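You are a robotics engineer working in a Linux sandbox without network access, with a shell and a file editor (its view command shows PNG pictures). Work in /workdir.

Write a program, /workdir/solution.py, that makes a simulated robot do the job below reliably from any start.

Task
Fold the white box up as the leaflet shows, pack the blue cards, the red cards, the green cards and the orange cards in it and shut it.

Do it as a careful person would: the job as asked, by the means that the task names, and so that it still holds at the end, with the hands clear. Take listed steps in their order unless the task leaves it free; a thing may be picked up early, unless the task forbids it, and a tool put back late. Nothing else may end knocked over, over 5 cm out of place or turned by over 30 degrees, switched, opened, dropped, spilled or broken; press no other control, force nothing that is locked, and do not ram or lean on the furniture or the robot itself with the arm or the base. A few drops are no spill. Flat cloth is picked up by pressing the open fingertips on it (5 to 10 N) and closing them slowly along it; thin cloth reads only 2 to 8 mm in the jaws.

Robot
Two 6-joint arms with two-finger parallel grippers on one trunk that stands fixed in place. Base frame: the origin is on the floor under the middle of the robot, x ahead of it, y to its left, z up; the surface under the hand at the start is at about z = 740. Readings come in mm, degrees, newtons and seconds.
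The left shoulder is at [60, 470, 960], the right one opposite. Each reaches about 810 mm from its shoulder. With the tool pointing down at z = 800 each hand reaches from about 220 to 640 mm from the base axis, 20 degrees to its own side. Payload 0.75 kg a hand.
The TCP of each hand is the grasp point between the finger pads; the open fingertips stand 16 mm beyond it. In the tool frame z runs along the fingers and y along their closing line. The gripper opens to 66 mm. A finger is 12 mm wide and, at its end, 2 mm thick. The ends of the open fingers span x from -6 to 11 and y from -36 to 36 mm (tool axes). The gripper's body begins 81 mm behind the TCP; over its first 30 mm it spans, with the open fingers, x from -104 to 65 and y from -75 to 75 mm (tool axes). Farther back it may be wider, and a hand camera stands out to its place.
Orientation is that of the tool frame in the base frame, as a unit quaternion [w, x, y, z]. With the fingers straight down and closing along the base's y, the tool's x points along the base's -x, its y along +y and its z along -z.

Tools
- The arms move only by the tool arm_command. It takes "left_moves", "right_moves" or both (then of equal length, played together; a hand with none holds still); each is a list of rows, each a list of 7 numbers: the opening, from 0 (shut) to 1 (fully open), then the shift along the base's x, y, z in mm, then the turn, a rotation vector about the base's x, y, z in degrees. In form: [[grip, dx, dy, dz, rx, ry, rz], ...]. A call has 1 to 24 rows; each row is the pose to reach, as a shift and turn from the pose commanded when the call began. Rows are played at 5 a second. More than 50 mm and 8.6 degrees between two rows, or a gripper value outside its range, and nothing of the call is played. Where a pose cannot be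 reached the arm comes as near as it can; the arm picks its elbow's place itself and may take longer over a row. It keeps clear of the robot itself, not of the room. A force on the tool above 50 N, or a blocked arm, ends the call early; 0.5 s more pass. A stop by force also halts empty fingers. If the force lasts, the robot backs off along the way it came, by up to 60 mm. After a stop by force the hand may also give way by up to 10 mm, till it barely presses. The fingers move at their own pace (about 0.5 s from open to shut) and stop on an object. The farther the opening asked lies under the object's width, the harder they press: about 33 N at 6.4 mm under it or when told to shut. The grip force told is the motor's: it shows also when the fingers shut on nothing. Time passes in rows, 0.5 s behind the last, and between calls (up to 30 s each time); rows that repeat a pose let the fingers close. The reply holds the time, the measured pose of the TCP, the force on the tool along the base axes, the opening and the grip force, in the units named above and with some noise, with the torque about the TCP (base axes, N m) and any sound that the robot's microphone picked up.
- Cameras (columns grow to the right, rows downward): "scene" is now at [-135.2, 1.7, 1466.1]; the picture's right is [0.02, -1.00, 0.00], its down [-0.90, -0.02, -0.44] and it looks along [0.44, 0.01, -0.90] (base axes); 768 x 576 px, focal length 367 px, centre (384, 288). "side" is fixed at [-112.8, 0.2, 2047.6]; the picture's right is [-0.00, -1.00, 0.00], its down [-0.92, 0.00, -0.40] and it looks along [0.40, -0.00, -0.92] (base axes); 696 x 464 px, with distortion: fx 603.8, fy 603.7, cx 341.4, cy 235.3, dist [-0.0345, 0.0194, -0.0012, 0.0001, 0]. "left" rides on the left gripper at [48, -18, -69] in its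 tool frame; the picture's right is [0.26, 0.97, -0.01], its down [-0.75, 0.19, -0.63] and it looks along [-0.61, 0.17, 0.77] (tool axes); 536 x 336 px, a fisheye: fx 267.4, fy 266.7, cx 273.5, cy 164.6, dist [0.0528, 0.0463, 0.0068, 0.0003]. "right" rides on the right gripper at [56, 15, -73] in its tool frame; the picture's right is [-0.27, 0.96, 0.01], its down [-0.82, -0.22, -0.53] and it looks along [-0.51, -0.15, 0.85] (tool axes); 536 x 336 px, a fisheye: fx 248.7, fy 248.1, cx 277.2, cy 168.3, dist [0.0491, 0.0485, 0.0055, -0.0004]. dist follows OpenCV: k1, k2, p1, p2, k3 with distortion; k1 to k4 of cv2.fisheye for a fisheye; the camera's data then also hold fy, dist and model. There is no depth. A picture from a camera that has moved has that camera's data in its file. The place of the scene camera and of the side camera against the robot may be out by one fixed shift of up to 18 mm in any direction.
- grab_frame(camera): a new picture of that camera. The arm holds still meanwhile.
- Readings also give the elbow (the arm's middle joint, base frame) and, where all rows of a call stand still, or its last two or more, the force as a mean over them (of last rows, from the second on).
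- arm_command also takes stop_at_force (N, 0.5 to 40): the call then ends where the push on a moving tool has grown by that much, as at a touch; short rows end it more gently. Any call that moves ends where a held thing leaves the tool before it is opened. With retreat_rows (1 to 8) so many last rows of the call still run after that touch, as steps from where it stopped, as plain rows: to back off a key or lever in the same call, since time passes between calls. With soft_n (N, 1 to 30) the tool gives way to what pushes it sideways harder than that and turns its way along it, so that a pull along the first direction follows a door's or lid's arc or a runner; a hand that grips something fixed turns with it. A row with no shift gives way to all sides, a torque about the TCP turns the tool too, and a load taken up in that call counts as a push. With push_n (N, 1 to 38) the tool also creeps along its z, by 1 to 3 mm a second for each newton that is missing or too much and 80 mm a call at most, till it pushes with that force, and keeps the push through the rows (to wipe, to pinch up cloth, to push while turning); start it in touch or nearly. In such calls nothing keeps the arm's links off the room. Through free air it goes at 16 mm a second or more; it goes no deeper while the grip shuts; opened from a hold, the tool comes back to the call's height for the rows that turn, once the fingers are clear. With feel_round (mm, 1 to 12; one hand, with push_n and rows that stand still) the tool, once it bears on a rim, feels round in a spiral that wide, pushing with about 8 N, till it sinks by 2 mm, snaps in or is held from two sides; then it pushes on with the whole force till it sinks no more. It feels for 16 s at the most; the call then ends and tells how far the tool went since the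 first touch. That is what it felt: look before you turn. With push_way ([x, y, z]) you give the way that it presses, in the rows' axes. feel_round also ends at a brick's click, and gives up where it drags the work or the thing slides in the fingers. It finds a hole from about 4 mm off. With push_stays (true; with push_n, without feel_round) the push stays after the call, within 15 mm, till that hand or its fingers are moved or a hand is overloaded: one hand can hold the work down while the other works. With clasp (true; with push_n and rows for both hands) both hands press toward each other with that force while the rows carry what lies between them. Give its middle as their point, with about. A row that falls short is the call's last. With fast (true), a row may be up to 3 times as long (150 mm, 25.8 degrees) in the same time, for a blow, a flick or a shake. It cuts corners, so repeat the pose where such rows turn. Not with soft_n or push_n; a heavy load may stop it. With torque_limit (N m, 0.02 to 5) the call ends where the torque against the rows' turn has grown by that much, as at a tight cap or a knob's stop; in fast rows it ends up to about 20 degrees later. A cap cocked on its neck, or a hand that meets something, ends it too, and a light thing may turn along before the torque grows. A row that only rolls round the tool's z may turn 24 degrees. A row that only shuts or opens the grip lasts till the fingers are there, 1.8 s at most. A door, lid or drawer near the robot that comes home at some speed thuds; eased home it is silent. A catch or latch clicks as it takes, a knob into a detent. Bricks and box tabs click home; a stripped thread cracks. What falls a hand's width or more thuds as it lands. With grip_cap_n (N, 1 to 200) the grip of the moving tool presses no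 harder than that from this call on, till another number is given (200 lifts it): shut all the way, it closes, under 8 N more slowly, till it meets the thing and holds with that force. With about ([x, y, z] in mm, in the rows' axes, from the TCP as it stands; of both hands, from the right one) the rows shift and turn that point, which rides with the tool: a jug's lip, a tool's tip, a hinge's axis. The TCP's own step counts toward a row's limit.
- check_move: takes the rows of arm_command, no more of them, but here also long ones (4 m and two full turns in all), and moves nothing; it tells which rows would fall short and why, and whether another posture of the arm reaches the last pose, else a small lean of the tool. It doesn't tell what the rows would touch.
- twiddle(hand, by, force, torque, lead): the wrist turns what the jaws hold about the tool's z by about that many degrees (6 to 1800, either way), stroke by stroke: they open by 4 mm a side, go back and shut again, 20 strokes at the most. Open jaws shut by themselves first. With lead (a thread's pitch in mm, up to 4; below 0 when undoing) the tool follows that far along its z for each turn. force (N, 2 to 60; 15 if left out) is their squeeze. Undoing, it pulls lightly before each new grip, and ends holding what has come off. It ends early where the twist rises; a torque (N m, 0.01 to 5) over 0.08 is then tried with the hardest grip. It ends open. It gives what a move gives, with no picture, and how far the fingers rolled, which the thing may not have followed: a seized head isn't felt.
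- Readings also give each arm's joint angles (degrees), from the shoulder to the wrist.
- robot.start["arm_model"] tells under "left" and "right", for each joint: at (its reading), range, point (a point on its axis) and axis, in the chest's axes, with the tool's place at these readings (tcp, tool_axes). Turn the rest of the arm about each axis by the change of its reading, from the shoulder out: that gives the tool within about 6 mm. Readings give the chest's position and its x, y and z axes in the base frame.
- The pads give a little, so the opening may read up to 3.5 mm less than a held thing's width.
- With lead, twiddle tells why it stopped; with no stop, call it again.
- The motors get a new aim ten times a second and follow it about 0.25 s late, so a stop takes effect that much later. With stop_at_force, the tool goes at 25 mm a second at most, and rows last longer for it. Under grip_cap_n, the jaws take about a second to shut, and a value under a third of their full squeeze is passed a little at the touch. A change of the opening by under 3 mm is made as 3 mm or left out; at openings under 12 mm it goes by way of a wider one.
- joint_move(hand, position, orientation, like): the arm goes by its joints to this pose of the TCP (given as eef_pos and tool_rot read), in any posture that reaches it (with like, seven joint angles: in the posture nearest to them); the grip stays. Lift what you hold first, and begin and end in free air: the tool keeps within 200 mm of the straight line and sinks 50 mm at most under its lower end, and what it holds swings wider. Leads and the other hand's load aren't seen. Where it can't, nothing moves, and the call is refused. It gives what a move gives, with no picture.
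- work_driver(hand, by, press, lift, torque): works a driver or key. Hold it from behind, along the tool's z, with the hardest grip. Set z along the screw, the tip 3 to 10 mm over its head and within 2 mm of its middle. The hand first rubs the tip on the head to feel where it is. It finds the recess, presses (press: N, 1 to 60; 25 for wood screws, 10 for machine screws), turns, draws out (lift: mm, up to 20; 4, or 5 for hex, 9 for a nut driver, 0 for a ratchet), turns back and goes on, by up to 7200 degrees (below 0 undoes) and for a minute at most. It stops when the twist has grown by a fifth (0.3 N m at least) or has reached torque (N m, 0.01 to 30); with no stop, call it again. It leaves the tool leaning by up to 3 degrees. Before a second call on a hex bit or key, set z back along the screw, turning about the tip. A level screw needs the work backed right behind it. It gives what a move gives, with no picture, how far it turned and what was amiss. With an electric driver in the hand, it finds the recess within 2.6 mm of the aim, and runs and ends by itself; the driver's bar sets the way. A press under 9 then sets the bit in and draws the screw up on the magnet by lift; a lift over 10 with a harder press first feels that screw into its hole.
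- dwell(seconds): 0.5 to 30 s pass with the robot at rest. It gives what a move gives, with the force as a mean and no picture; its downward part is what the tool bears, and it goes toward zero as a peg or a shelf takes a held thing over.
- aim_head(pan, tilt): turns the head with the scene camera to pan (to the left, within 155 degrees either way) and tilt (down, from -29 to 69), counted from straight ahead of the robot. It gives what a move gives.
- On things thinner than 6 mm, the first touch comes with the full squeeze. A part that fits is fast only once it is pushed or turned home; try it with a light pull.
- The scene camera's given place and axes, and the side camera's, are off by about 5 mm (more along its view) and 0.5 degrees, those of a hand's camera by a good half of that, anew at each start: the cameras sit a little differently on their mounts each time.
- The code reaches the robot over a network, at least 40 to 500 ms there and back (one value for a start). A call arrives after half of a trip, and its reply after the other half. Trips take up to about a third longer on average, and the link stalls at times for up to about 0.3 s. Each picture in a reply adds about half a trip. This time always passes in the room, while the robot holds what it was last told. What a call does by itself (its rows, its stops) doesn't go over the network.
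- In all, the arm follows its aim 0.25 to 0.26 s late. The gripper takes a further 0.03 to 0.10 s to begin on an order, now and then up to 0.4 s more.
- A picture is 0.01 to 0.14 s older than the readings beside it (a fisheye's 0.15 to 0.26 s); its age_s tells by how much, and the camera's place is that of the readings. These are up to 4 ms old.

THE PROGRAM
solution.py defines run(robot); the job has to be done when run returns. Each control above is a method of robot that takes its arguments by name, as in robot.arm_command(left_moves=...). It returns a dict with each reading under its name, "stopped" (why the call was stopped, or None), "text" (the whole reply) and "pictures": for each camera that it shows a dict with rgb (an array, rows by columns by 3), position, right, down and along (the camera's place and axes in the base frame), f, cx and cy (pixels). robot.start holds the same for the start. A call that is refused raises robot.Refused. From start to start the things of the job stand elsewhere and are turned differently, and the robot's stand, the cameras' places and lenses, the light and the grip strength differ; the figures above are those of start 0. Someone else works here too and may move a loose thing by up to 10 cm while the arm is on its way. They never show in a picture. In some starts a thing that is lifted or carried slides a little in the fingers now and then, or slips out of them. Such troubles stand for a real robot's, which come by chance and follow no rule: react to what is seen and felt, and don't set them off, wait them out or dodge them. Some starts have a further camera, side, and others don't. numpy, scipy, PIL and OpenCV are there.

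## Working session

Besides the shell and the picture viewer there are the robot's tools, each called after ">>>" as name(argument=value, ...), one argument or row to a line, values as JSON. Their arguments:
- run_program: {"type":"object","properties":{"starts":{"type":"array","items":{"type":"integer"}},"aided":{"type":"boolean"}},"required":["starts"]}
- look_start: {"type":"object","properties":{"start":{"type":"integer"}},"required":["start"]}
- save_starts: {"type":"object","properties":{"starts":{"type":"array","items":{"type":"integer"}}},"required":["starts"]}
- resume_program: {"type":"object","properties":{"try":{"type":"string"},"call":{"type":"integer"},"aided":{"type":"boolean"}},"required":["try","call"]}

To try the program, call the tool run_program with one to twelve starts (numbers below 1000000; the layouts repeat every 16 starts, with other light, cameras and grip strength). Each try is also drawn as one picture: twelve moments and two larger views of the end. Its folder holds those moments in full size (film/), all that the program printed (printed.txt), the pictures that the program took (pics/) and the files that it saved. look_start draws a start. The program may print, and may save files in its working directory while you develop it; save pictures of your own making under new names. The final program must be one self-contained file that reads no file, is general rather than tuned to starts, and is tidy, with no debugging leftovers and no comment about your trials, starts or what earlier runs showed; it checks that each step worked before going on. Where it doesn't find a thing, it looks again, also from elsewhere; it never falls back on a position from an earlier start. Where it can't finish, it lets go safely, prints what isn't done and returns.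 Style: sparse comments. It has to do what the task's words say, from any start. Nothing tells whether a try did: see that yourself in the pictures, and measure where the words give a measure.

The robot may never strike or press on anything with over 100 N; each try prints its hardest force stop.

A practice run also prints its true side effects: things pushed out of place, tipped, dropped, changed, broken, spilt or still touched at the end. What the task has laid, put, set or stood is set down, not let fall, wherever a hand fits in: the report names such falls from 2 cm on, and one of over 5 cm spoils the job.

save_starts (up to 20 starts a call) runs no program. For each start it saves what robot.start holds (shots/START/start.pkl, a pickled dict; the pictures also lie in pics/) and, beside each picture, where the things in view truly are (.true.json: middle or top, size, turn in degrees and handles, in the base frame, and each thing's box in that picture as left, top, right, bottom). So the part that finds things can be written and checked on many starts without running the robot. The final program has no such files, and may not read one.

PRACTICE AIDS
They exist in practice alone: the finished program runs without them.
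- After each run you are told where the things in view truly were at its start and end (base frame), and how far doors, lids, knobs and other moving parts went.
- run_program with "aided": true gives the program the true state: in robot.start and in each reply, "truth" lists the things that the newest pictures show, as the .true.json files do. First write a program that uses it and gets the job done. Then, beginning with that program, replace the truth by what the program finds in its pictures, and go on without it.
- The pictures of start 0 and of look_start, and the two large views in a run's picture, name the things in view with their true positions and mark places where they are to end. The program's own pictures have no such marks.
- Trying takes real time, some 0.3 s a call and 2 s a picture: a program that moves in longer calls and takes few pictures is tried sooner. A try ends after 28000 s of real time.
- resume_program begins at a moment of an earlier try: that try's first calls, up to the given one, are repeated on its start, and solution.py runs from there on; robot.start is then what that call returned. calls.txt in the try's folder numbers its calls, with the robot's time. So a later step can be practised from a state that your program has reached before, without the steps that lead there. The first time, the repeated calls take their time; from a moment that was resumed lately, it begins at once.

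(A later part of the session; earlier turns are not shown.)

>>> run_program(
  starts=[88,90,91,92,93,94,96,97,98,99,100,101],
  aided=true,
)

```text
start 88: the program ran to its end; ended at 1389 s after 652 calls; force stops 0; side effects: none; picture: runs/090_start88/film.png
truly, at the start (base frame, mm): white box middle [478.0, -23.0, 750.0], turned 19.0 degrees; blue cards middle [368.0, 361.0, 758.0], turned -49.0 degrees; white box inside top [477.0, -22.0, 752.0], turned 19.0 degrees; red cards middle [499.0, 390.0, 758.0], turned 26.0 degrees; green cards middle [380.0, -296.0, 758.0], turned 159.0 degrees; orange cards middle [551.0, -263.0, 758.0], turned 110.0 degrees; white box left front ear middle [389.0, -168.0, 750.0], turned to -0.0 degrees (shut 90.0, open 0.0); white box left side middle [354.0, -67.0, 750.0], turned to 0.0 degrees (shut 90.0, open 0.0); white box left lid wing middle [295.0, 136.0, 750.0], turned to 0.0 degrees (shut 90.0, open 0.0); white box left back ear middle [319.0, 33.0, 750.0], turned to 0.0 degrees (shut 90.0, open 0.0); white box front wall middle [513.0, -124.0, 750.0], turned to -0.0 degrees (shut 90.0, open 0.0); white box lid middle [410.0, 172.0, 750.0], turned to 0.0 degrees (shut 90.0, open 0.0); white box wall top middle [522.0, -150.0, 750.0], turned to -0.0 degrees (shut 90.0, open 0.0); white box lid flap middle [378.0, 264.0, 750.0], turned to 0.0 degrees (shut 90.0, open 0.0); white box inner wall middle [531.0, -176.0, 750.0], turned to -0.0 degrees (shut 90.0, open 0.0); white box back wall middle [443.0, 77.0, 750.0], turned to -0.0 degrees (shut 90.0, open 0.0)
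truly, at the end (base frame, mm): white box middle [411.0, -28.0, 750.0], turned 0.0 degrees; blue cards middle [373.0, -18.0, 761.0], turned -90.0 degrees; white box inside top [411.0, -26.0, 752.0], turned 0.0 degrees; red cards middle [451.0, -22.0, 761.0], turned 89.0 degrees; green cards middle [452.0, -22.0, 778.0], turned 89.0 degrees; orange cards middle [373.0, -20.0, 778.0], turned -90.0 degrees; white box left front ear middle [333.0, -106.0, 775.0], turned to 89.6 degrees (shut 90.0, open 0.0); white box wall top middle [411.0, -107.0, 799.0], turned to 88.2 degrees (shut 90.0, open 0.0); white box front wall middle [411.0, -110.0, 775.0], turned to 89.4 degrees (shut 90.0, open 0.0); white box inner wall middle [411.0, -103.0, 775.0], turned to 91.0 degrees (shut 90.0, open 0.0); white box lid flap middle [411.0, -98.0, 775.0], turned to 85.9 degrees (shut 90.0, open 0.0); white box left back ear middle [333.0, 51.0, 775.0], turned to 89.5 degrees (shut 90.0, open 0.0); white box right front ear middle [488.0, -107.0, 775.0], turned to 89.6 degrees (shut 90.0, open 0.0); white box left side middle [305.0, -27.0, 775.0], turned to 89.4 degrees (shut 90.0, open 0.0); white box left lid wing middle [310.0, -23.0, 778.0], turned to 91.2 degrees (shut 90.0, open 0.0); white box back wall middle [412.0, 55.0, 775.0], turned to 87.5 degrees (shut 90.0, open 0.0)
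truly, parts that move: white box left front ear turns from 90 (shut) to 0 (open) degrees: -0 at the start, -11.3 to 172 on the way, 89.6 at the end; white box left side turns from 90 (shut) to 0 (open) degrees: 0 at the start, 0 to 141.1 on the way, 89.4 at the end; white box left lid wing turns from 90 (shut) to 0 (open) degrees: 0 at the start, 0 to 172 on the way, 91.2 at the end; white box left back ear turns from 90 (shut) to 0 (open) degrees: 0 at the start, -13.4 to 172 on the way, 89.5 at the end; white box front wall turns from 90 (shut) to 0 (open) degrees: -0 at the start, -0 to 91.5 on the way, 89.4 at the end; white box lid turns from 90 (shut) to 0 (open) degrees: 0 at the start, -0.9 to 93.9 on the way, 93.9 at the end; white box wall top turns from 90 (shut) to 0 (open) degrees: -0 at the start, -0.1 to 154.6 on the way, 88.2 at the end; white box lid flap turns from 90 (shut) to 0 (open) degrees: 0 at the start, 0 to 119.6 on the way, 85.9 at the end
packing the green cards: the green cards were moved
DONE

start 90: the program ran to its end; ended at 778 s after 376 calls; force stops 0; side effects: none; picture: runs/090_start90/film.png
truly, at the start (base frame, mm): white box middle [457.0, -26.0, 741.0], turned -6.0 degrees; blue cards middle [320.0, 466.0, 747.0], turned 177.0 degrees; white box inside top [457.0, -24.0, 742.0], turned -6.0 degrees; red cards middle [404.0, -343.0, 747.0], turned 112.0 degrees; green cards middle [333.0, 378.0, 747.0], turned -19.0 degrees; orange cards middle [633.0, -312.0, 747.0], turned -35.0 degrees; white box left lid wing middle [360.0, 196.0, 741.0], turned to 0.0 degrees (shut 90.0, open 0.0); white box left front ear middle [315.0, -119.0, 741.0], turned to -0.0 degrees (shut 90.0, open 0.0);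 white box lid middle [479.0, 180.0, 741.0], turned to 0.0 degrees (shut 90.0, open 0.0); white box left back ear middle [338.0, 93.0, 741.0], turned to 0.0 degrees (shut 90.0, open 0.0); white box lid flap middle [490.0, 276.0, 741.0], turned to 0.0 degrees (shut 90.0, open 0.0); white box wall top middle [443.0, -159.0, 741.0], turned to -0.0 degrees (shut 90.0, open 0.0); white box inner wall middle [440.0, -186.0, 741.0], turned to -0.0 degrees (shut 90.0, open 0.0); white box front wall middle [446.0, -131.0, 741.0], turned to -0.0 degrees (shut 90.0, open 0.0); white box left side middle [327.0, -12.0, 741.0], turned to 0.0 degrees (shut 90.0, open 0.0); white box back wall middle [469.0, 80.0, 741.0], turned to -0.0 degrees (shut 90.0, open 0.0)
truly, at the end (base frame, mm): white box middle [418.0, -124.0, 741.0], turned 3.0 degrees; blue cards middle [320.0, 466.0, 747.0], turned 177.0 degrees; white box inside top [418.0, -123.0, 742.0], turned 3.0 degrees; red cards middle [397.0, -374.0, 747.0], turned -1.0 degrees; green cards middle [333.0, 378.0, 747.0], turned -19.0 degrees; orange cards middle [633.0, -312.0, 747.0], turned -35.0 degrees; white box wall top middle [422.0, -203.0, 790.0], turned to 84.2 degrees (shut 90.0, open 0.0); white box lid flap middle [403.0, 179.0, 741.0], turned to 0.1 degrees (shut 90.0, open 0.0); white box front wall middle [422.0, -206.0, 765.0], turned to 89.4 degrees (shut 90.0, open 0.0); white box inner wall middle [422.0, -199.0, 766.0], turned to 94.9 degrees (shut 90.0, open 0.0); white box right front ear middle [500.0, -199.0, 766.0], turned to 89.7 degrees (shut 90.0, open 0.0); white box left front ear middle [345.0, -207.0, 765.0], turned to 89.6 degrees (shut 90.0, open 0.0); white box lid middle [408.0, 83.0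, 741.0], turned to 0.0 degrees (shut 90.0, open 0.0); white box left lid wing middle [298.0, 80.0, 758.0], turned to 65.6 degrees (shut 90.0, open 0.0); white box right lid wing middle [528.0, 92.0, 741.0], turned to 1.3 degrees (shut 90.0, open 0.0); white box left side middle [312.0, -130.0, 765.0], turned to 90.0 degrees (shut 90.0, open 0.0)
truly, parts that move: white box left lid wing turns from 90 (shut) to 0 (open) degrees: 0 at the start, -0.2 to 65.9 on the way, 65.6 at the end; white box left front ear turns from 90 (shut) to 0 (open) degrees: -0 at the start, -0.4 to 172 on the way, 89.6 at the end; white box lid turns from 90 (shut) to 0 (open) degrees: 0 at the start, 0 to 1.8 on the way, 0 at the end; white box left back ear turns from 90 (shut) to 0 (open) degrees: 0 at the start, -12.9 to 172 on the way, 82 at the end; white box lid flap turns from 90 (shut) to 0 (open) degrees: 0 at the start, 0 to 0.1 on the way, 0.1 at the end; white box wall top turns from 90 (shut) to 0 (open) degrees: -0 at the start, -0 to 154 on the way, 84.2 at the end; white box inner wall turns from 90 (shut) to 0 (open) degrees: -0 at the start, -0 to 109.6 on the way, 94.9 at the end; white box front wall turns from 90 (shut) to 0 (open) degrees: -0 at the start, -0.1 to 91.5 on the way, 89.4 at the end
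EXC

start 91: the program ran to its end; ended at 1101 s after 547 calls; force stops 0; side effects: none; picture: runs/090_start91/film.png
truly, at the start (base frame, mm): white box middle [444.0, -25.0, 751.0], turned -9.0 degrees; blue cards middle [711.0, 284.0, 759.0], turned -15.0 degrees; white box inside top [445.0, -23.0, 753.0], turned -9.0 degrees; red cards middle [461.0, -294.0, 759.0], turned -95.0 degrees; green cards middle [335.0, 339.0, 759.0], turned -119.0 degrees; orange cards middle [622.0, -263.0, 759.0], turned 171.0 degrees; white box left lid wing middle [359.0, 202.0, 751.0], turned to 0.0 degrees (shut 90.0, open 0.0); white box inner wall middle [418.0, -184.0, 751.0], turned to -0.0 degrees (shut 90.0, open 0.0); white box wall top middle [422.0, -157.0, 751.0], turned to -0.0 degrees (shut 90.0, open 0.0); white box left back ear middle [332.0, 101.0, 751.0], turned to 0.0 degrees (shut 90.0, open 0.0); white box front wall middle [427.0, -130.0, 751.0], turned to -0.0 degrees (shut 90.0, open 0.0); white box lid middle [478.0, 179.0, 751.0], turned to 0.0 degrees (shut 90.0, open 0.0); white box left front ear middle [298.0, -110.0, 751.0], turned to -0.0 degrees (shut 90.0, open 0.0); white box back wall middle [462.0, 80.0, 751.0], turned to -0.0 degrees (shut 90.0, open 0.0); white box lid flap middle [494.0, 275.0, 751.0], turned to 0.0 degrees (shut 90.0, open 0.0); white box left side middle [315.0, -4.0, 751.0], turned to 0.0 degrees (shut 90.0, open 0.0)
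truly, at the end (base frame, mm): white box middle [407.0, -26.0, 751.0], turned -2.0 degrees; blue cards middle [365.0, -15.0, 762.0], turned -91.0 degrees; white box inside top [407.0, -24.0, 753.0], turned -2.0 degrees; red cards middle [446.0, -18.0, 762.0], turned 88.0 degrees; green cards middle [447.0, -16.0, 779.0], turned -91.0 degrees; orange cards middle [365.0, -19.0, 779.0], turned -92.0 degrees; white box left front ear middle [327.0, -102.0, 776.0], turned to 89.6 degrees (shut 90.0, open 0.0); white box wall top middle [405.0, -105.0, 801.0], turned to 84.6 degrees (shut 90.0, open 0.0); white box front wall middle [404.0, -108.0, 776.0], turned to 89.4 degrees (shut 90.0, open 0.0); white box inner wall middle [405.0, -101.0, 777.0], turned to 94.5 degrees (shut 90.0, open 0.0); white box lid flap middle [405.0, -96.0, 778.0], turned to 86.8 degrees (shut 90.0, open 0.0); white box left back ear middle [329.0, 54.0, 776.0], turned to 90.2 degrees (shut 90.0, open 0.0); white box right front ear middle [482.0, -106.0, 776.0], turned to 89.6 degrees (shut 90.0, open 0.0); white box left side middle [300.0, -23.0, 776.0], turned to 89.3 degrees (shut 90.0, open 0.0); white box left lid wing middle [305.0, -19.0, 780.0], turned to 90.4 degrees (shut 90.0, open 0.0); white box back wall middle [409.0, 56.0, 776.0], turned to 87.9 degrees (shut 90.0, open 0.0)
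truly, parts that move: white box left lid wing turns from 90 (shut) to 0 (open) degrees: 0 at the start, -0.1 to 172 on the way, 90.4 at the end; white box inner wall turns from 90 (shut) to 0 (open) degrees: -0 at the start, -0 to 110.1 on the way, 94.5 at the end; white box wall top turns from 90 (shut) to 0 (open) degrees: -0 at the start, -0 to 157.8 on the way, 84.6 at the end; white box left back ear turns from 90 (shut) to 0 (open) degrees: 0 at the start, -13.7 to 172 on the way, 90.2 at the end; white box front wall turns from 90 (shut) to 0 (open) degrees: -0 at the start, -0 to 91.5 on the way, 89.4 at the end; white box lid turns from 90 (shut) to 0 (open) degrees: 0 at the start, -4.1 to 93 on the way, 93 at the end; white box left front ear turns from 90 (shut) to 0 (open) degrees: -0 at the start, -12.1 to 172 on the way, 89.6 at the end; white box back wall turns from 90 (shut) to 0 (open) degrees: -0 at the start, -9.6 to 90.6 on the way, 87.9 at the end
DONE

start 92: the program ran to its end; ended at 1416 s after 567 calls; force stops 0; side effects: none; picture: runs/090_start92/film.png
truly, at the start (base frame, mm): white box middle [401.0, -1.0, 742.0], turned 7.0 degrees; blue cards middle [533.0, 395.0, 749.0], turned 81.0 degrees; white box inside top [401.0, 0.0, 743.0], turned 7.0 degrees; red cards middle [432.0, -282.0, 749.0], turned 125.0 degrees; green cards middle [311.0, 410.0, 749.0], turned -127.0 degrees; orange cards middle [641.0, -221.0, 749.0], turned -64.0 degrees; white box inner wall middle [422.0, -162.0, 742.0], turned to -0.0 degrees (shut 90.0, open 0.0); white box wall top middle [418.0, -135.0, 742.0], turned to -0.0 degrees (shut 90.0, open 0.0); white box front wall middle [415.0, -107.0, 742.0], turned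 to -0.0 degrees (shut 90.0, open 0.0); white box left front ear middle [285.0, -125.0, 742.0], turned to -0.0 degrees (shut 90.0, open 0.0); white box right front ear middle [545.0, -91.0, 742.0], turned to -0.0 degrees (shut 90.0, open 0.0); white box left side middle [271.0, -18.0, 742.0], turned to 0.0 degrees (shut 90.0, open 0.0); white box lid middle [374.0, 204.0, 742.0], turned to 0.0 degrees (shut 90.0, open 0.0); white box left lid wing middle [254.0, 192.0, 742.0], turned to 0.0 degrees (shut 90.0, open 0.0); white box back wall middle [387.0, 104.0, 742.0], turned to -0.0 degrees (shut 90.0, open 0.0); white box left back ear middle [257.0, 86.0, 742.0], turned to 0.0 degrees (shut 90.0, open 0.0)
truly, at the end (base frame, mm): white box middle [403.0, -28.0, 742.0], turned 1.0 degrees; blue cards middle [362.0, -23.0, 752.0], turned 91.0 degrees; white box inside top [403.0, -27.0, 743.0], turned 1.0 degrees; red cards middle [441.0, -20.0, 752.0], turned -89.0 degrees; green cards middle [441.0, -23.0, 769.0], turned 91.0 degrees; orange cards middle [361.0, -26.0, 769.0], turned 90.0 degrees; white box left front ear middle [327.0, -108.0, 766.0], turned to 89.6 degrees (shut 90.0, open 0.0); white box wall top middle [404.0, -107.0, 791.0], turned to 87.4 degrees (shut 90.0, open 0.0); white box front wall middle [404.0, -110.0, 766.0], turned to 89.4 degrees (shut 90.0, open 0.0); white box inner wall middle [404.0, -103.0, 767.0], turned to 91.7 degrees (shut 90.0, open 0.0); white box lid flap middle [404.0, -98.0, 767.0], turned to 86.1 degrees (shut 90.0, open 0.0); white box left back ear middle [322.0, 49.0, 766.0], turned to 89.5 degrees (shut 90.0, open 0.0); white box right front ear middle [482.0, -105.0, 766.0], turned to 89.6 degrees (shut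 90.0, open 0.0); white box left side middle [296.0, -30.0, 766.0], turned to 89.4 degrees (shut 90.0, open 0.0); white box left lid wing middle [302.0, -26.0, 770.0], turned to 92.7 degrees (shut 90.0, open 0.0); white box back wall middle [401.0, 54.0, 766.0], turned to 87.5 degrees (shut 90.0, open 0.0)
truly, parts that move: white box inner wall turns from 90 (shut) to 0 (open) degrees: -0 at the start, -0 to 104.1 on the way, 91.7 at the end; white box wall top turns from 90 (shut) to 0 (open) degrees: -0 at the start, -0 to 157.6 on the way, 87.4 at the end; white box front wall turns from 90 (shut) to 0 (open) degrees: -0 at the start, -0 to 91.5 on the way, 89.4 at the end; white box left front ear turns from 90 (shut) to 0 (open) degrees: -0 at the start, -10.6 to 172 on the way, 89.6 at the end; white box right front ear turns from 90 (shut) to 0 (open) degrees: -0 at the start, -0.1 to 172 on the way, 89.6 at the end; white box left side turns from 90 (shut) to 0 (open) degrees: 0 at the start, 0 to 140.6 on the way, 89.4 at the end; white box lid turns from 90 (shut) to 0 (open) degrees: 0 at the start, -0.9 to 93.6 on the way, 93.6 at the end; white box left lid wing turns from 90 (shut) to 0 (open) degrees: 0 at the start, 0 to 172 on the way, 92.7 at the end
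DONE

start 93: the program ran to its end; ended at 1227 s after 579 calls; force stops 0; side effects: none; picture: runs/090_start93/film.png
truly, at the start (base frame, mm): white box middle [459.0, -86.0, 737.0], turned -2.0 degrees; blue cards middle [580.0, 426.0, 745.0], turned 0.0 degrees; white box inside top [459.0, -84.0, 739.0], turned -2.0 degrees; red cards middle [684.0, -368.0, 745.0], turned -60.0 degrees; green cards middle [380.0, -359.0, 745.0], turned -142.0 degrees; orange cards middle [468.0, 308.0, 745.0], turned 147.0 degrees; white box left front ear middle [325.0, -189.0, 737.0], turned to -0.0 degrees (shut 90.0, open 0.0); white box front wall middle [456.0, -192.0, 737.0], turned to -0.0 degrees (shut 90.0, open 0.0); white box wall top middle [455.0, -220.0, 737.0], turned to -0.0 degrees (shut 90.0, open 0.0); white box left side middle [328.0, -82.0, 737.0], turned to 0.0 degrees (shut 90.0, open 0.0); white box inner wall middle [455.0, -247.0, 737.0], turned to -0.0 degrees (shut 90.0, open 0.0); white box left lid wing middle [345.0, 128.0, 737.0], turned to 0.0 degrees (shut 90.0, open 0.0); white box left back ear middle [331.0, 24.0, 737.0], turned to 0.0 degrees (shut 90.0, open 0.0); white box lid middle [465.0, 121.0, 737.0], turned to 0.0 degrees (shut 90.0, open 0.0); white box back wall middle [462.0, 20.0, 737.0], turned to -0.0 degrees (shut 90.0, open 0.0); white box lid flap middle [468.0, 218.0, 737.0], turned to 0.0 degrees (shut 90.0, open 0.0)
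truly, at the end (base frame, mm): white box middle [409.0, -30.0, 737.0], turned -1.0 degrees; blue cards middle [368.0, -22.0, 748.0], turned -91.0 degrees; white box inside top [409.0, -28.0, 739.0], turned -1.0 degrees; red cards middle [450.0, -23.0, 748.0], turned 89.0 degrees; green cards middle [449.0, -20.0, 766.0], turned 89.0 degrees; orange cards middle [369.0, -22.0, 766.0], turned -91.0 degrees; white box left front ear middle [330.0, -107.0, 762.0], turned to 89.6 degrees (shut 90.0, open 0.0); white box wall top middle [408.0, -108.0, 786.0], turned to 90.3 degrees (shut 90.0, open 0.0); white box front wall middle [408.0, -112.0, 762.0], turned to 89.4 degrees (shut 90.0, open 0.0); white box inner wall middle [408.0, -104.0, 762.0], turned to 88.9 degrees (shut 90.0, open 0.0); white box lid flap middle [408.0, -100.0, 760.0], turned to 85.1 degrees (shut 90.0, open 0.0); white box left back ear middle [331.0, 50.0, 762.0], turned to 89.4 degrees (shut 90.0, open 0.0); white box right front ear middle [485.0, -109.0, 762.0], turned to 89.6 degrees (shut 90.0, open 0.0); white box left side middle [302.0, -28.0, 762.0], turned to 89.9 degrees (shut 90.0, open 0.0); white box back wall middle [410.0, 53.0, 762.0], turned to 87.6 degrees (shut 90.0, open 0.0); white box left lid wing middle [307.0, -24.0, 764.0], turned to 90.7 degrees (shut 90.0, open 0.0)
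truly, parts that move: white box left front ear turns from 90 (shut) to 0 (open) degrees: -0 at the start, -9.4 to 172 on the way, 89.6 at the end; white box front wall turns from 90 (shut) to 0 (open) degrees: -0 at the start, -0 to 91.5 on the way, 89.4 at the end; white box wall top turns from 90 (shut) to 0 (open) degrees: -0 at the start, -0 to 157 on the way, 90.3 at the end; white box left side turns from 90 (shut) to 0 (open) degrees: 0 at the start, -0.1 to 140.1 on the way, 89.9 at the end; white box inner wall turns from 90 (shut) to 0 (open) degrees: -0 at the start, -0 to 107.9 on the way, 88.9 at the end; white box left lid wing turns from 90 (shut) to 0 (open) degrees: 0 at the start, -0.2 to 172 on the way, 90.7 at the end; white box left back ear turns from 90 (shut) to 0 (open) degrees: 0 at the start, -9.4 to 172 on the way, 89.4 at the end; white box lid turns from 90 (shut) to 0 (open) degrees: 0 at the start, -1.3 to 94.6 on the way, 94.6 at the end
raising the front wall: the green cards were moved
packing the orange cards: a finger landed on the orange cards
DONE

start 94: the program ran to its end; ended at 1715 s after 711 calls; force stops 2, the hardest at 50 N; side effects: none; picture: runs/090_start94/film.png
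truly, at the start (base frame, mm): white box middle [425.0, -101.0, 748.0], turned -5.0 degrees; blue cards middle [399.0, 328.0, 757.0], turned 85.0 degrees; white box inside top [425.0, -100.0, 750.0], turned -5.0 degrees; red cards middle [622.0, 289.0, 757.0], turned -141.0 degrees; green cards middle [274.0, -397.0, 757.0], turned -91.0 degrees; orange cards middle [496.0, -389.0, 757.0], turned 33.0 degrees; white box wall top middle [413.0, -235.0, 748.0], turned to -0.0 degrees (shut 90.0, open 0.0); white box inner wall middle [410.0, -262.0, 748.0], turned to -0.0 degrees (shut 90.0, open 0.0); white box left front ear middle [285.0, -196.0, 748.0], turned to -0.0 degrees (shut 90.0, open 0.0); white box front wall middle [415.0, -207.0, 748.0], turned to -0.0 degrees (shut 90.0, open 0.0); white box left side middle [295.0, -89.0, 748.0], turned to 0.0 degrees (shut 90.0, open 0.0); white box left lid wing middle [325.0, 119.0, 748.0], turned to 0.0 degrees (shut 90.0, open 0.0); white box left back ear middle [305.0, 16.0, 748.0], turned to 0.0 degrees (shut 90.0, open 0.0); white box right front ear middle [546.0, -221.0, 748.0], turned to -0.0 degrees (shut 90.0, open 0.0); white box lid middle [445.0, 105.0, 748.0], turned to 0.0 degrees (shut 90.0, open 0.0); white box back wall middle [435.0, 4.0, 748.0], turned to -0.0 degrees (shut 90.0, open 0.0)
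truly, at the end (base frame, mm): white box middle [394.0, -26.0, 748.0], turned -2.0 degrees; blue cards middle [354.0, -18.0, 760.0], turned 88.0 degrees; white box inside top [394.0, -25.0, 750.0], turned -2.0 degrees; red cards middle [437.0, -14.0, 760.0], turned 87.0 degrees; green cards middle [435.0, -23.0, 779.0], turned -92.0 degrees; orange cards middle [355.0, -14.0, 779.0], turned -92.0 degrees; white box left front ear middle [314.0, -102.0, 773.0], turned to 89.6 degrees (shut 90.0, open 0.0); white box wall top middle [391.0, -105.0, 797.0], turned to 89.5 degrees (shut 90.0, open 0.0); white box front wall middle [391.0, -108.0, 773.0], turned to 89.4 degrees (shut 90.0, open 0.0); white box inner wall middle [391.0, -101.0, 773.0], turned to 89.7 degrees (shut 90.0, open 0.0); white box lid flap middle [392.0, -97.0, 773.0], turned to 85.8 degrees (shut 90.0, open 0.0); white box left back ear middle [318.0, 55.0, 773.0], turned to 89.5 degrees (shut 90.0, open 0.0); white box right front ear middle [469.0, -108.0, 773.0], turned to 89.6 degrees (shut 90.0, open 0.0); white box back wall middle [397.0, 56.0, 773.0], turned to 87.5 degrees (shut 90.0, open 0.0); white box left side middle [288.0, -23.0, 773.0], turned to 90.6 degrees (shut 90.0, open 0.0); white box left lid wing middle [293.0, -18.0, 776.0], turned to 91.6 degrees (shut 90.0, open 0.0)
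truly, parts that move: white box wall top turns from 90 (shut) to 0 (open) degrees: -0 at the start, -0 to 157.3 on the way, 89.5 at the end; white box inner wall turns from 90 (shut) to 0 (open) degrees: -0 at the start, -0 to 113.9 on the way, 89.7 at the end; white box left front ear turns from 90 (shut) to 0 (open) degrees: -0 at the start, -9.4 to 172 on the way, 89.6 at the end; white box front wall turns from 90 (shut) to 0 (open) degrees: -0 at the start, -0 to 91.6 on the way, 89.4 at the end; white box left side turns from 90 (shut) to 0 (open) degrees: 0 at the start, 0 to 139.5 on the way, 90.6 at the end; white box left lid wing turns from 90 (shut) to 0 (open) degrees: 0 at the start, 0 to 172 on the way, 91.6 at the end; white box left back ear turns from 90 (shut) to 0 (open) degrees: 0 at the start, -11.2 to 172 on the way, 89.5 at the end; white box right front ear turns from 90 (shut) to 0 (open) degrees: -0 at the start, -0 to 172 on the way, 89.6 at the end
folding the far back ear: stopped in row 6 (left hand): the force on the tool passed its limit at 50 N (the readings are from after the stop); the commanded pose is now the measured one
folding the far back ear: stopped in row 6 (left hand): the force on the tool passed its limit at 50 N (the readings are from after the stop); the commanded pose is now the measured one
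packing the green cards: the green cards were moved
shutting the lid: the flap did not go in
DONE

start 96: the program ran to its end; ended at 1179 s after 599 calls; force stops 0; side effects: none; picture: runs/090_start96/film.png
truly, at the start (base frame, mm): white box middle [396.0, -119.0, 742.0], turned -13.0 degrees; blue cards middle [296.0, -354.0, 750.0], turned 15.0 degrees; white box inside top [396.0, -117.0, 743.0], turned -13.0 degrees; red cards middle [373.0, 264.0, 750.0], turned -36.0 degrees; green cards middle [515.0, -391.0, 750.0], turned -160.0 degrees; orange cards middle [445.0, 348.0, 750.0], turned 169.0 degrees; white box right front ear middle [498.0, -254.0, 742.0], turned to -0.0 degrees (shut 90.0, open 0.0); white box inner wall middle [358.0, -276.0, 742.0], turned to -0.0 degrees (shut 90.0, open 0.0); white box wall top middle [365.0, -250.0, 742.0], turned to -0.0 degrees (shut 90.0, open 0.0); white box front wall middle [371.0, -222.0, 742.0], turned to -0.0 degrees (shut 90.0, open 0.0); white box right side middle [523.0, -149.0, 742.0], turned to 0.0 degrees (shut 90.0, open 0.0); white box left lid wing middle [327.0, 114.0, 742.0], turned to 0.0 degrees (shut 90.0, open 0.0); white box left back ear middle [293.0, 14.0, 742.0], turned to 0.0 degrees (shut 90.0, open 0.0); box leaflet middle [726.0, -198.0, 873.0], turned -88.0 degrees; white box lid middle [444.0, 83.0, 742.0], turned to 0.0 degrees (shut 90.0, open 0.0); white box back wall middle [420.0, -16.0, 742.0], turned to -0.0 degrees (shut 90.0, open 0.0)
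truly, at the end (base frame, mm): white box middle [403.0, -32.0, 742.0], turned -1.0 degrees; blue cards middle [363.0, -23.0, 753.0], turned -91.0 degrees; white box inside top [403.0, -31.0, 743.0], turned -1.0 degrees; red cards middle [444.0, -25.0, 753.0], turned 89.0 degrees; green cards middle [443.0, -26.0, 772.0], turned 89.0 degrees; orange cards middle [362.0, -25.0, 772.0], turned -90.0 degrees; white box left front ear middle [325.0, -110.0, 767.0], turned to 89.6 degrees (shut 90.0, open 0.0); white box wall top middle [403.0, -111.0, 791.0], turned to 85.3 degrees (shut 90.0, open 0.0); white box front wall middle [403.0, -114.0, 767.0], turned to 89.4 degrees (shut 90.0, open 0.0); white box inner wall middle [403.0, -107.0, 767.0], turned to 93.8 degrees (shut 90.0, open 0.0); white box lid flap middle [403.0, -103.0, 768.0], turned to 86.2 degrees (shut 90.0, open 0.0); white box left back ear middle [325.0, 47.0, 767.0], turned to 89.5 degrees (shut 90.0, open 0.0); white box right front ear middle [480.0, -112.0, 767.0], turned to 89.6 degrees (shut 90.0, open 0.0); white box left side middle [296.0, -32.0, 767.0], turned to 89.4 degrees (shut 90.0, open 0.0); white box left lid wing middle [302.0, -27.0, 771.0], turned to 90.9 degrees (shut 90.0, open 0.0); white box back wall middle [404.0, 50.0, 767.0], turned to 87.5 degrees (shut 90.0, open 0.0)
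truly, parts that move: white box right front ear turns from 90 (shut) to 0 (open) degrees: -0 at the start, -0.9 to 172 on the way, 89.6 at the end; white box inner wall turns from 90 (shut) to 0 (open) degrees: -0 at the start, -0 to 107 on the way, 93.8 at the end; white box wall top turns from 90 (shut) to 0 (open) degrees: -0 at the start, -0 to 157.8 on the way, 85.3 at the end; white box front wall turns from 90 (shut) to 0 (open) degrees: -0 at the start, -0 to 91.5 on the way, 89.4 at the end; white box right side turns from 90 (shut) to 0 (open) degrees: 0 at the start, -0.2 to 134.7 on the way, 89.4 at the end; white box left lid wing turns from 90 (shut) to 0 (open) degrees: 0 at the start, 0 to 172 on the way, 90.9 at the end; white box left back ear turns from 90 (shut) to 0 (open) degrees: 0 at the start, -14.9 to 172 on the way, 89.5 at the end; white box lid turns from 90 (shut) to 0 (open) degrees: 0 at the start, -4.3 to 93.5 on the way, 93.5 at the end
packing the green cards: the green cards are not between the fingers
packing the orange cards: the orange cards slipped out of the fingers
DONE

start 97: the program ran to its end; ended at 1229 s after 572 calls; force stops 0; side effects: none; picture: runs/090_start97/film.png
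truly, at the start (base frame, mm): white box middle [463.0, -113.0, 746.0], turned 6.0 degrees; blue cards middle [418.0, 276.0, 753.0], turned -55.0 degrees; white box inside top [463.0, -112.0, 748.0], turned 6.0 degrees; red cards middle [442.0, -388.0, 753.0], turned 84.0 degrees; green cards middle [610.0, 339.0, 753.0], turned -167.0 degrees; orange cards middle [533.0, -365.0, 753.0], turned -89.0 degrees; white box left side middle [333.0, -127.0, 746.0], turned to 0.0 degrees (shut 90.0, open 0.0); white box left front ear middle [344.0, -234.0, 746.0], turned to -0.0 degrees (shut 90.0, open 0.0); white box left lid wing middle [320.0, 83.0, 746.0], turned to 0.0 degrees (shut 90.0, open 0.0); white box left back ear middle [322.0, -22.0, 746.0], turned to 0.0 degrees (shut 90.0, open 0.0); white box front wall middle [474.0, -219.0, 746.0], turned to -0.0 degrees (shut 90.0, open 0.0); white box wall top middle [477.0, -247.0, 746.0], turned to -0.0 degrees (shut 90.0, open 0.0); white box inner wall middle [480.0, -274.0, 746.0], turned to -0.0 degrees (shut 90.0, open 0.0); white box lid middle [441.0, 93.0, 746.0], turned to 0.0 degrees (shut 90.0, open 0.0); white box back wall middle [452.0, -8.0, 746.0], turned to -0.0 degrees (shut 90.0, open 0.0); white box lid flap middle [431.0, 189.0, 746.0], turned to 0.0 degrees (shut 90.0, open 0.0)
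truly, at the end (base frame, mm): white box middle [405.0, -22.0, 746.0], turned 0.0 degrees; blue cards middle [364.0, -11.0, 756.0], turned 89.0 degrees; white box inside top [405.0, -20.0, 748.0], turned 0.0 degrees; red cards middle [446.0, -16.0, 756.0], turned 90.0 degrees; green cards middle [444.0, -16.0, 773.0], turned 91.0 degrees; orange cards middle [364.0, -17.0, 773.0], turned 90.0 degrees; white box left front ear middle [327.0, -100.0, 771.0], turned to 89.6 degrees (shut 90.0, open 0.0); white box wall top middle [405.0, -101.0, 795.0], turned to 85.6 degrees (shut 90.0, open 0.0); white box front wall middle [405.0, -104.0, 771.0], turned to 89.4 degrees (shut 90.0, open 0.0); white box inner wall middle [405.0, -97.0, 772.0], turned to 93.6 degrees (shut 90.0, open 0.0); white box lid flap middle [405.0, -93.0, 773.0], turned to 87.4 degrees (shut 90.0, open 0.0); white box left back ear middle [326.0, 56.0, 771.0], turned to 91.0 degrees (shut 90.0, open 0.0); white box right front ear middle [482.0, -100.0, 771.0], turned to 89.6 degrees (shut 90.0, open 0.0); white box back wall middle [405.0, 60.0, 771.0], turned to 88.4 degrees (shut 90.0, open 0.0); white box left side middle [298.0, -22.0, 771.0], turned to 89.5 degrees (shut 90.0, open 0.0); white box left lid wing middle [303.0, -19.0, 775.0], turned to 91.3 degrees (shut 90.0, open 0.0)
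truly, parts that move: white box left side turns from 90 (shut) to 0 (open) degrees: 0 at the start, -0.1 to 141 on the way, 89.5 at the end; white box left front ear turns from 90 (shut) to 0 (open) degrees: -0 at the start, -12.7 to 172 on the way, 89.6 at the end; white box left lid wing turns from 90 (shut) to 0 (open) degrees: 0 at the start, -1.4 to 172 on the way, 91.3 at the end; white box left back ear turns from 90 (shut) to 0 (open) degrees: 0 at the start, -12.7 to 172 on the way, 91 at the end; white box front wall turns from 90 (shut) to 0 (open) degrees: -0 at the start, -0 to 91.5 on the way, 89.4 at the end; white box wall top turns from 90 (shut) to 0 (open) degrees: -0 at the start, -0 to 156.9 on the way, 85.6 at the end; white box inner wall turns from 90 (shut) to 0 (open) degrees: -0 at the start, -0 to 113.8 on the way, 93.6 at the end; white box lid turns from 90 (shut) to 0 (open) degrees: 0 at the start, -3.7 to 92.5 on the way, 92.5 at the end
DONE

start 98: the program ran to its end; ended at 1241 s after 610 calls; force stops 0; side effects: none; picture: runs/090_start98/film.png
truly, at the start (base frame, mm): white box middle [397.0, -72.0, 749.0], turned 14.0 degrees; blue cards middle [385.0, -375.0, 757.0], turned 126.0 degrees; white box inside top [397.0, -70.0, 750.0], turned 14.0 degrees; red cards middle [650.0, -230.0, 757.0], turned 118.0 degrees; green cards middle [271.0, 359.0, 757.0], turned -46.0 degrees; orange cards middle [431.0, 387.0, 757.0], turned -110.0 degrees; white box front wall middle [423.0, -175.0, 749.0], turned to -0.0 degrees (shut 90.0, open 0.0); white box wall top middle [430.0, -202.0, 749.0], turned to -0.0 degrees (shut 90.0, open 0.0); white box lid middle [346.0, 129.0, 749.0], turned to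 0.0 degrees (shut 90.0, open 0.0); white box inner wall middle [437.0, -229.0, 749.0], turned to -0.0 degrees (shut 90.0, open 0.0); white box left front ear middle [296.0, -208.0, 749.0], turned to -0.0 degrees (shut 90.0, open 0.0); white box lid flap middle [322.0, 222.0, 749.0], turned to 0.0 degrees (shut 90.0, open 0.0); white box left lid wing middle [228.0, 102.0, 749.0], turned to 0.0 degrees (shut 90.0, open 0.0); white box left side middle [270.0, -104.0, 749.0], turned to 0.0 degrees (shut 90.0, open 0.0); white box back wall middle [371.0, 31.0, 749.0], turned to -0.0 degrees (shut 90.0, open 0.0); white box right lid wing middle [462.0, 162.0, 749.0], turned to 0.0 degrees (shut 90.0, open 0.0)
truly, at the end (base frame, mm): white box middle [405.0, -24.0, 749.0], turned 0.0 degrees; blue cards middle [364.0, -16.0, 760.0], turned -89.0 degrees; white box inside top [405.0, -22.0, 750.0], turned 0.0 degrees; red cards middle [444.0, -21.0, 760.0], turned -89.0 degrees; green cards middle [441.0, -17.0, 778.0], turned 91.0 degrees; orange cards middle [360.0, -20.0, 778.0], turned 89.0 degrees; white box left front ear middle [328.0, -103.0, 774.0], turned to 89.6 degrees (shut 90.0, open 0.0); white box wall top middle [405.0, -103.0, 798.0], turned to 86.2 degrees (shut 90.0, open 0.0); white box front wall middle [405.0, -106.0, 774.0], turned to 89.4 degrees (shut 90.0, open 0.0); white box inner wall middle [405.0, -99.0, 774.0], turned to 93.0 degrees (shut 90.0, open 0.0); white box lid flap middle [405.0, -94.0, 773.0], turned to 85.6 degrees (shut 90.0, open 0.0); white box left back ear middle [325.0, 54.0, 774.0], turned to 89.7 degrees (shut 90.0, open 0.0); white box back wall middle [405.0, 59.0, 774.0], turned to 87.6 degrees (shut 90.0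, open 0.0); white box right front ear middle [483.0, -102.0, 774.0], turned to 89.6 degrees (shut 90.0, open 0.0); white box left side middle [298.0, -25.0, 774.0], turned to 89.5 degrees (shut 90.0, open 0.0); white box left lid wing middle [303.0, -20.0, 777.0], turned to 90.4 degrees (shut 90.0, open 0.0)
truly, parts that move: white box front wall turns from 90 (shut) to 0 (open) degrees: -0 at the start, -0 to 91.5 on the way, 89.4 at the end; white box wall top turns from 90 (shut) to 0 (open) degrees: -0 at the start, -0 to 157.8 on the way, 86.2 at the end; white box lid turns from 90 (shut) to 0 (open) degrees: 0 at the start, -1.3 to 94.1 on the way, 94.1 at the end; white box inner wall turns from 90 (shut) to 0 (open) degrees: -0 at the start, -0 to 109.5 on the way, 93 at the end; white box left front ear turns from 90 (shut) to 0 (open) degrees: -0 at the start, -5.9 to 172 on the way, 89.6 at the end; white box lid flap turns from 90 (shut) to 0 (open) degrees: 0 at the start, 0 to 121 on the way, 85.6 at the end; white box left lid wing turns from 90 (shut) to 0 (open) degrees: 0 at the start, 0 to 172 on the way, 90.4 at the end; white box left side turns from 90 (shut) to 0 (open) degrees: 0 at the start, 0 to 138.5 on the way, 89.5 at the end
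DONE

start 99: the program ran to its end; ended at 1179 s after 567 calls; force stops 0; side effects: none; picture: runs/090_start99/film.png
truly, at the start (base frame, mm): white box middle [355.0, -21.0, 732.0], turned 6.0 degrees; blue cards middle [334.0, -354.0, 740.0], turned 179.0 degrees; white box inside top [355.0, -19.0, 733.0], turned 6.0 degrees; red cards middle [536.0, -380.0, 740.0], turned -41.0 degrees; green cards middle [339.0, 376.0, 740.0], turned -173.0 degrees; orange cards middle [569.0, 236.0, 740.0], turned -164.0 degrees; white box wall top middle [370.0, -154.0, 732.0], turned to -0.0 degrees (shut 90.0, open 0.0); white box inner wall middle [373.0, -182.0, 732.0], turned to -0.0 degrees (shut 90.0, open 0.0); white box front wall middle [367.0, -127.0, 732.0], turned to -0.0 degrees (shut 90.0, open 0.0); white box right front ear middle [497.0, -113.0, 732.0], turned to -0.0 degrees (shut 90.0, open 0.0); white box left front ear middle [237.0, -142.0, 732.0], turned to -0.0 degrees (shut 90.0, open 0.0); white box back wall middle [343.0, 84.0, 732.0], turned to -0.0 degrees (shut 90.0, open 0.0); white box right side middle [486.0, -7.0, 732.0], turned to 0.0 degrees (shut 90.0, open 0.0); white box lid middle [332.0, 185.0, 732.0], turned to 0.0 degrees (shut 90.0, open 0.0); white box left side middle [225.0, -36.0, 732.0], turned to 0.0 degrees (shut 90.0, open 0.0); white box left back ear middle [213.0, 69.0, 732.0], turned to 0.0 degrees (shut 90.0, open 0.0)
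truly, at the end (base frame, mm): white box middle [398.0, -30.0, 732.0], turned -2.0 degrees; blue cards middle [356.0, -23.0, 743.0], turned 88.0 degrees; white box inside top [398.0, -29.0, 733.0], turned -2.0 degrees; red cards middle [436.0, -21.0, 743.0], turned 88.0 degrees; green cards middle [435.0, -21.0, 761.0], turned -91.0 degrees; orange cards middle [355.0, -18.0, 761.0], turned 88.0 degrees; white box left front ear middle [318.0, -107.0, 757.0], turned to 89.6 degrees (shut 90.0, open 0.0); white box wall top middle [396.0, -109.0, 781.0], turned to 89.6 degrees (shut 90.0, open 0.0); white box front wall middle [396.0, -112.0, 756.0], turned to 89.4 degrees (shut 90.0, open 0.0); white box inner wall middle [396.0, -105.0, 757.0], turned to 89.6 degrees (shut 90.0, open 0.0); white box lid flap middle [396.0, -101.0, 757.0], turned to 85.8 degrees (shut 90.0, open 0.0); white box left back ear middle [321.0, 50.0, 757.0], turned to 89.5 degrees (shut 90.0, open 0.0); white box right front ear middle [473.0, -111.0, 757.0], turned to 89.6 degrees (shut 90.0, open 0.0); white box left side middle [291.0, -27.0, 756.0], turned to 89.5 degrees (shut 90.0, open 0.0); white box back wall middle [400.0, 52.0, 756.0], turned to 87.5 degrees (shut 90.0, open 0.0); white box left lid wing middle [296.0, -23.0, 760.0], turned to 90.7 degrees (shut 90.0, open 0.0)
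truly, parts that move: white box wall top turns from 90 (shut) to 0 (open) degrees: -0 at the start, -0 to 158 on the way, 89.6 at the end; white box inner wall turns from 90 (shut) to 0 (open) degrees: -0 at the start, -0 to 107.1 on the way, 89.6 at the end; white box front wall turns from 90 (shut) to 0 (open) degrees: -0 at the start, -0 to 91.6 on the way, 89.4 at the end; white box right front ear turns from 90 (shut) to 0 (open) degrees: -0 at the start, -0.3 to 172 on the way, 89.6 at the end; white box left front ear turns from 90 (shut) to 0 (open) degrees: -0 at the start, -7.7 to 172 on the way, 89.6 at the end; white box back wall turns from 90 (shut) to 0 (open) degrees: -0 at the start, -8.9 to 90.5 on the way, 87.5 at the end; white box right side turns from 90 (shut) to 0 (open) degrees: 0 at the start, -0.2 to 133.6 on the way, 89.5 at the end; white box lid turns from 90 (shut) to 0 (open) degrees: 0 at the start, -3.8 to 93.9 on the way, 93.9 at the end
packing the red cards: the red cards are not between the fingers
DONE

start 100: the program ran to its end; ended at 1164 s after 551 calls; force stops 0; side effects: none; picture: runs/090_start100/film.png
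truly, at the start (base frame, mm): white box middle [426.0, 64.0, 740.0], turned 176.0 degrees; blue cards middle [304.0, -374.0, 748.0], turned 161.0 degrees; white box inside top [426.0, 63.0, 742.0], turned 176.0 degrees; red cards middle [570.0, 404.0, 748.0], turned -108.0 degrees; green cards middle [307.0, 354.0, 748.0], turned -109.0 degrees; orange cards middle [437.0, -316.0, 748.0], turned -20.0 degrees; white box inner wall middle [437.0, 225.0, 740.0], turned to -0.0 degrees (shut 90.0, open 0.0); white box wall top middle [435.0, 198.0, 740.0], turned to -0.0 degrees (shut 90.0, open 0.0); white box front wall middle [434.0, 170.0, 740.0], turned to -0.0 degrees (shut 90.0, open 0.0); white box right front ear middle [303.0, 181.0, 740.0], turned to -0.0 degrees (shut 90.0, open 0.0); white box left front ear middle [564.0, 162.0, 740.0], turned to -0.0 degrees (shut 90.0, open 0.0); white box right lid wing middle [291.0, -137.0, 740.0], turned to 0.0 degrees (shut 90.0, open 0.0); white box right back ear middle [288.0, -32.0, 740.0], turned to 0.0 degrees (shut 90.0, open 0.0); white box right side middle [295.0, 73.0, 740.0], turned to 0.0 degrees (shut 90.0, open 0.0); white box left side middle [557.0, 55.0, 740.0], turned to 0.0 degrees (shut 90.0, open 0.0); white box lid middle [412.0, -143.0, 740.0], turned to 0.0 degrees (shut 90.0, open 0.0)
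truly, at the end (base frame, mm): white box middle [402.0, 26.0, 740.0], turned -180.0 degrees; blue cards middle [360.0, 17.0, 751.0], turned 90.0 degrees; white box inside top [402.0, 25.0, 742.0], turned -180.0 degrees; red cards middle [443.0, 21.0, 751.0], turned 91.0 degrees; green cards middle [442.0, 19.0, 768.0], turned 90.0 degrees; orange cards middle [355.0, 18.0, 768.0], turned -89.0 degrees; white box right front ear middle [325.0, 105.0, 765.0], turned to 89.6 degrees (shut 90.0, open 0.0); white box wall top middle [402.0, 105.0, 789.0], turned to 88.1 degrees (shut 90.0, open 0.0); white box front wall middle [402.0, 108.0, 765.0], turned to 89.4 degrees (shut 90.0, open 0.0); white box inner wall middle [402.0, 101.0, 765.0], turned to 91.1 degrees (shut 90.0, open 0.0); white box lid flap middle [402.0, 97.0, 767.0], turned to 86.5 degrees (shut 90.0, open 0.0); white box right back ear middle [323.0, -52.0, 765.0], turned to 89.4 degrees (shut 90.0, open 0.0); white box left front ear middle [480.0, 105.0, 765.0], turned to 89.6 degrees (shut 90.0, open 0.0); white box back wall middle [403.0, -56.0, 765.0], turned to 87.5 degrees (shut 90.0, open 0.0); white box right side middle [296.0, 26.0, 765.0], turned to 89.3 degrees (shut 90.0, open 0.0); white box right lid wing middle [301.0, 22.0, 770.0], turned to 91.7 degrees (shut 90.0, open 0.0)
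truly, parts that move: white box inner wall turns from 90 (shut) to 0 (open) degrees: -0 at the start, -0 to 105.9 on the way, 91.1 at the end; white box wall top turns from 90 (shut) to 0 (open) degrees: -0 at the start, -0 to 157.8 on the way, 88.1 at the end; white box front wall turns from 90 (shut) to 0 (open) degrees: -0 at the start, -0 to 91.5 on the way, 89.4 at the end; white box right front ear turns from 90 (shut) to 0 (open) degrees: -0 at the start, -9.3 to 172 on the way, 89.6 at the end; white box left front ear turns from 90 (shut) to 0 (open) degrees: -0 at the start, -0.2 to 172 on the way, 89.6 at the end; white box right lid wing turns from 90 (shut) to 0 (open) degrees: 0 at the start, 0 to 172 on the way, 91.7 at the end; white box right back ear turns from 90 (shut) to 0 (open) degrees: 0 at the start, -14.7 to 172 on the way, 89.4 at the end; white box right side turns from 90 (shut) to 0 (open) degrees: 0 at the start, 0 to 140 on the way, 89.3 at the end
DONE

start 101: the program ran to its end; ended at 1395 s after 707 calls; force stops 0; side effects: none; picture: runs/090_start101/film.png
truly, at the start (base frame, mm): white box middle [432.0, -111.0, 732.0], turned 2.0 degrees; blue cards middle [328.0, 316.0, 739.0], turned -85.0 degrees; white box inside top [432.0, -109.0, 733.0], turned 2.0 degrees; red cards middle [560.0, -346.0, 739.0], turned -24.0 degrees; green cards middle [459.0, 366.0, 739.0], turned 69.0 degrees; orange cards middle [374.0, -366.0, 739.0], turned 114.0 degrees; white box front wall middle [436.0, -217.0, 732.0], turned to -0.0 degrees (shut 90.0, open 0.0); white box left front ear middle [305.0, -224.0, 732.0], turned to -0.0 degrees (shut 90.0, open 0.0); white box wall top middle [437.0, -245.0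, 732.0], turned to -0.0 degrees (shut 90.0, open 0.0); white box left side middle [301.0, -116.0, 732.0], turned to 0.0 degrees (shut 90.0, open 0.0); white box inner wall middle [438.0, -272.0, 732.0], turned to -0.0 degrees (shut 90.0, open 0.0); white box back wall middle [428.0, -5.0, 732.0], turned to -0.0 degrees (shut 90.0, open 0.0); white box left back ear middle [297.0, -11.0, 732.0], turned to 0.0 degrees (shut 90.0, open 0.0); white box right front ear middle [567.0, -213.0, 732.0], turned to -0.0 degrees (shut 90.0, open 0.0); white box right side middle [563.0, -106.0, 732.0], turned to 0.0 degrees (shut 90.0, open 0.0); white box left lid wing middle [303.0, 94.0, 732.0], turned to 0.0 degrees (shut 90.0, open 0.0)
truly, at the end (base frame, mm): white box middle [405.0, -31.0, 732.0], turned 0.0 degrees; blue cards middle [362.0, -22.0, 742.0], turned 90.0 degrees; white box inside top [405.0, -29.0, 733.0], turned 0.0 degrees; red cards middle [444.0, -27.0, 742.0], turned 91.0 degrees; green cards middle [443.0, -22.0, 759.0], turned 90.0 degrees; orange cards middle [362.0, -29.0, 759.0], turned -89.0 degrees; white box left front ear middle [327.0, -109.0, 757.0], turned to 89.6 degrees (shut 90.0, open 0.0); white box wall top middle [404.0, -109.0, 781.0], turned to 88.1 degrees (shut 90.0, open 0.0); white box front wall middle [404.0, -113.0, 757.0], turned to 89.4 degrees (shut 90.0, open 0.0); white box inner wall middle [404.0, -106.0, 757.0], turned to 91.2 degrees (shut 90.0, open 0.0); white box lid flap middle [404.0, -101.0, 757.0], turned to 85.8 degrees (shut 90.0, open 0.0); white box left back ear middle [326.0, 48.0, 757.0], turned to 89.8 degrees (shut 90.0, open 0.0); white box right front ear middle [482.0, -110.0, 757.0], turned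 to 89.6 degrees (shut 90.0, open 0.0); white box left side middle [298.0, -30.0, 757.0], turned to 89.5 degrees (shut 90.0, open 0.0); white box left lid wing middle [303.0, -26.0, 760.0], turned to 89.9 degrees (shut 90.0, open 0.0); white box back wall middle [405.0, 52.0, 757.0], turned to 87.7 degrees (shut 90.0, open 0.0)
truly, parts that move: white box front wall turns from 90 (shut) to 0 (open) degrees: -0 at the start, -0 to 91.5 on the way, 89.4 at the end; white box left front ear turns from 90 (shut) to 0 (open) degrees: -0 at the start, -5.2 to 172 on the way, 89.6 at the end; white box wall top turns from 90 (shut) to 0 (open) degrees: -0 at the start, -0 to 157.7 on the way, 88.1 at the end; white box left side turns from 90 (shut) to 0 (open) degrees: 0 at the start, 0 to 137.9 on the way, 89.5 at the end; white box inner wall turns from 90 (shut) to 0 (open) degrees: -0 at the start, -0 to 108.8 on the way, 91.2 at the end; white box back wall turns from 90 (shut) to 0 (open) degrees: -0 at the start, -1.9 to 90.5 on the way, 87.7 at the end; white box left back ear turns from 90 (shut) to 0 (open) degrees: 0 at the start, -12.7 to 172 on the way, 89.8 at the end; white box right front ear turns from 90 (shut) to 0 (open) degrees: -0 at the start, -0.2 to 172 on the way, 89.6 at the end
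laying the box ready: the blue cards slipped out of the fingers
folding the flap: the near side slipped off the fingers
folding the flap: the near side slipped off the fingers
DONE
```

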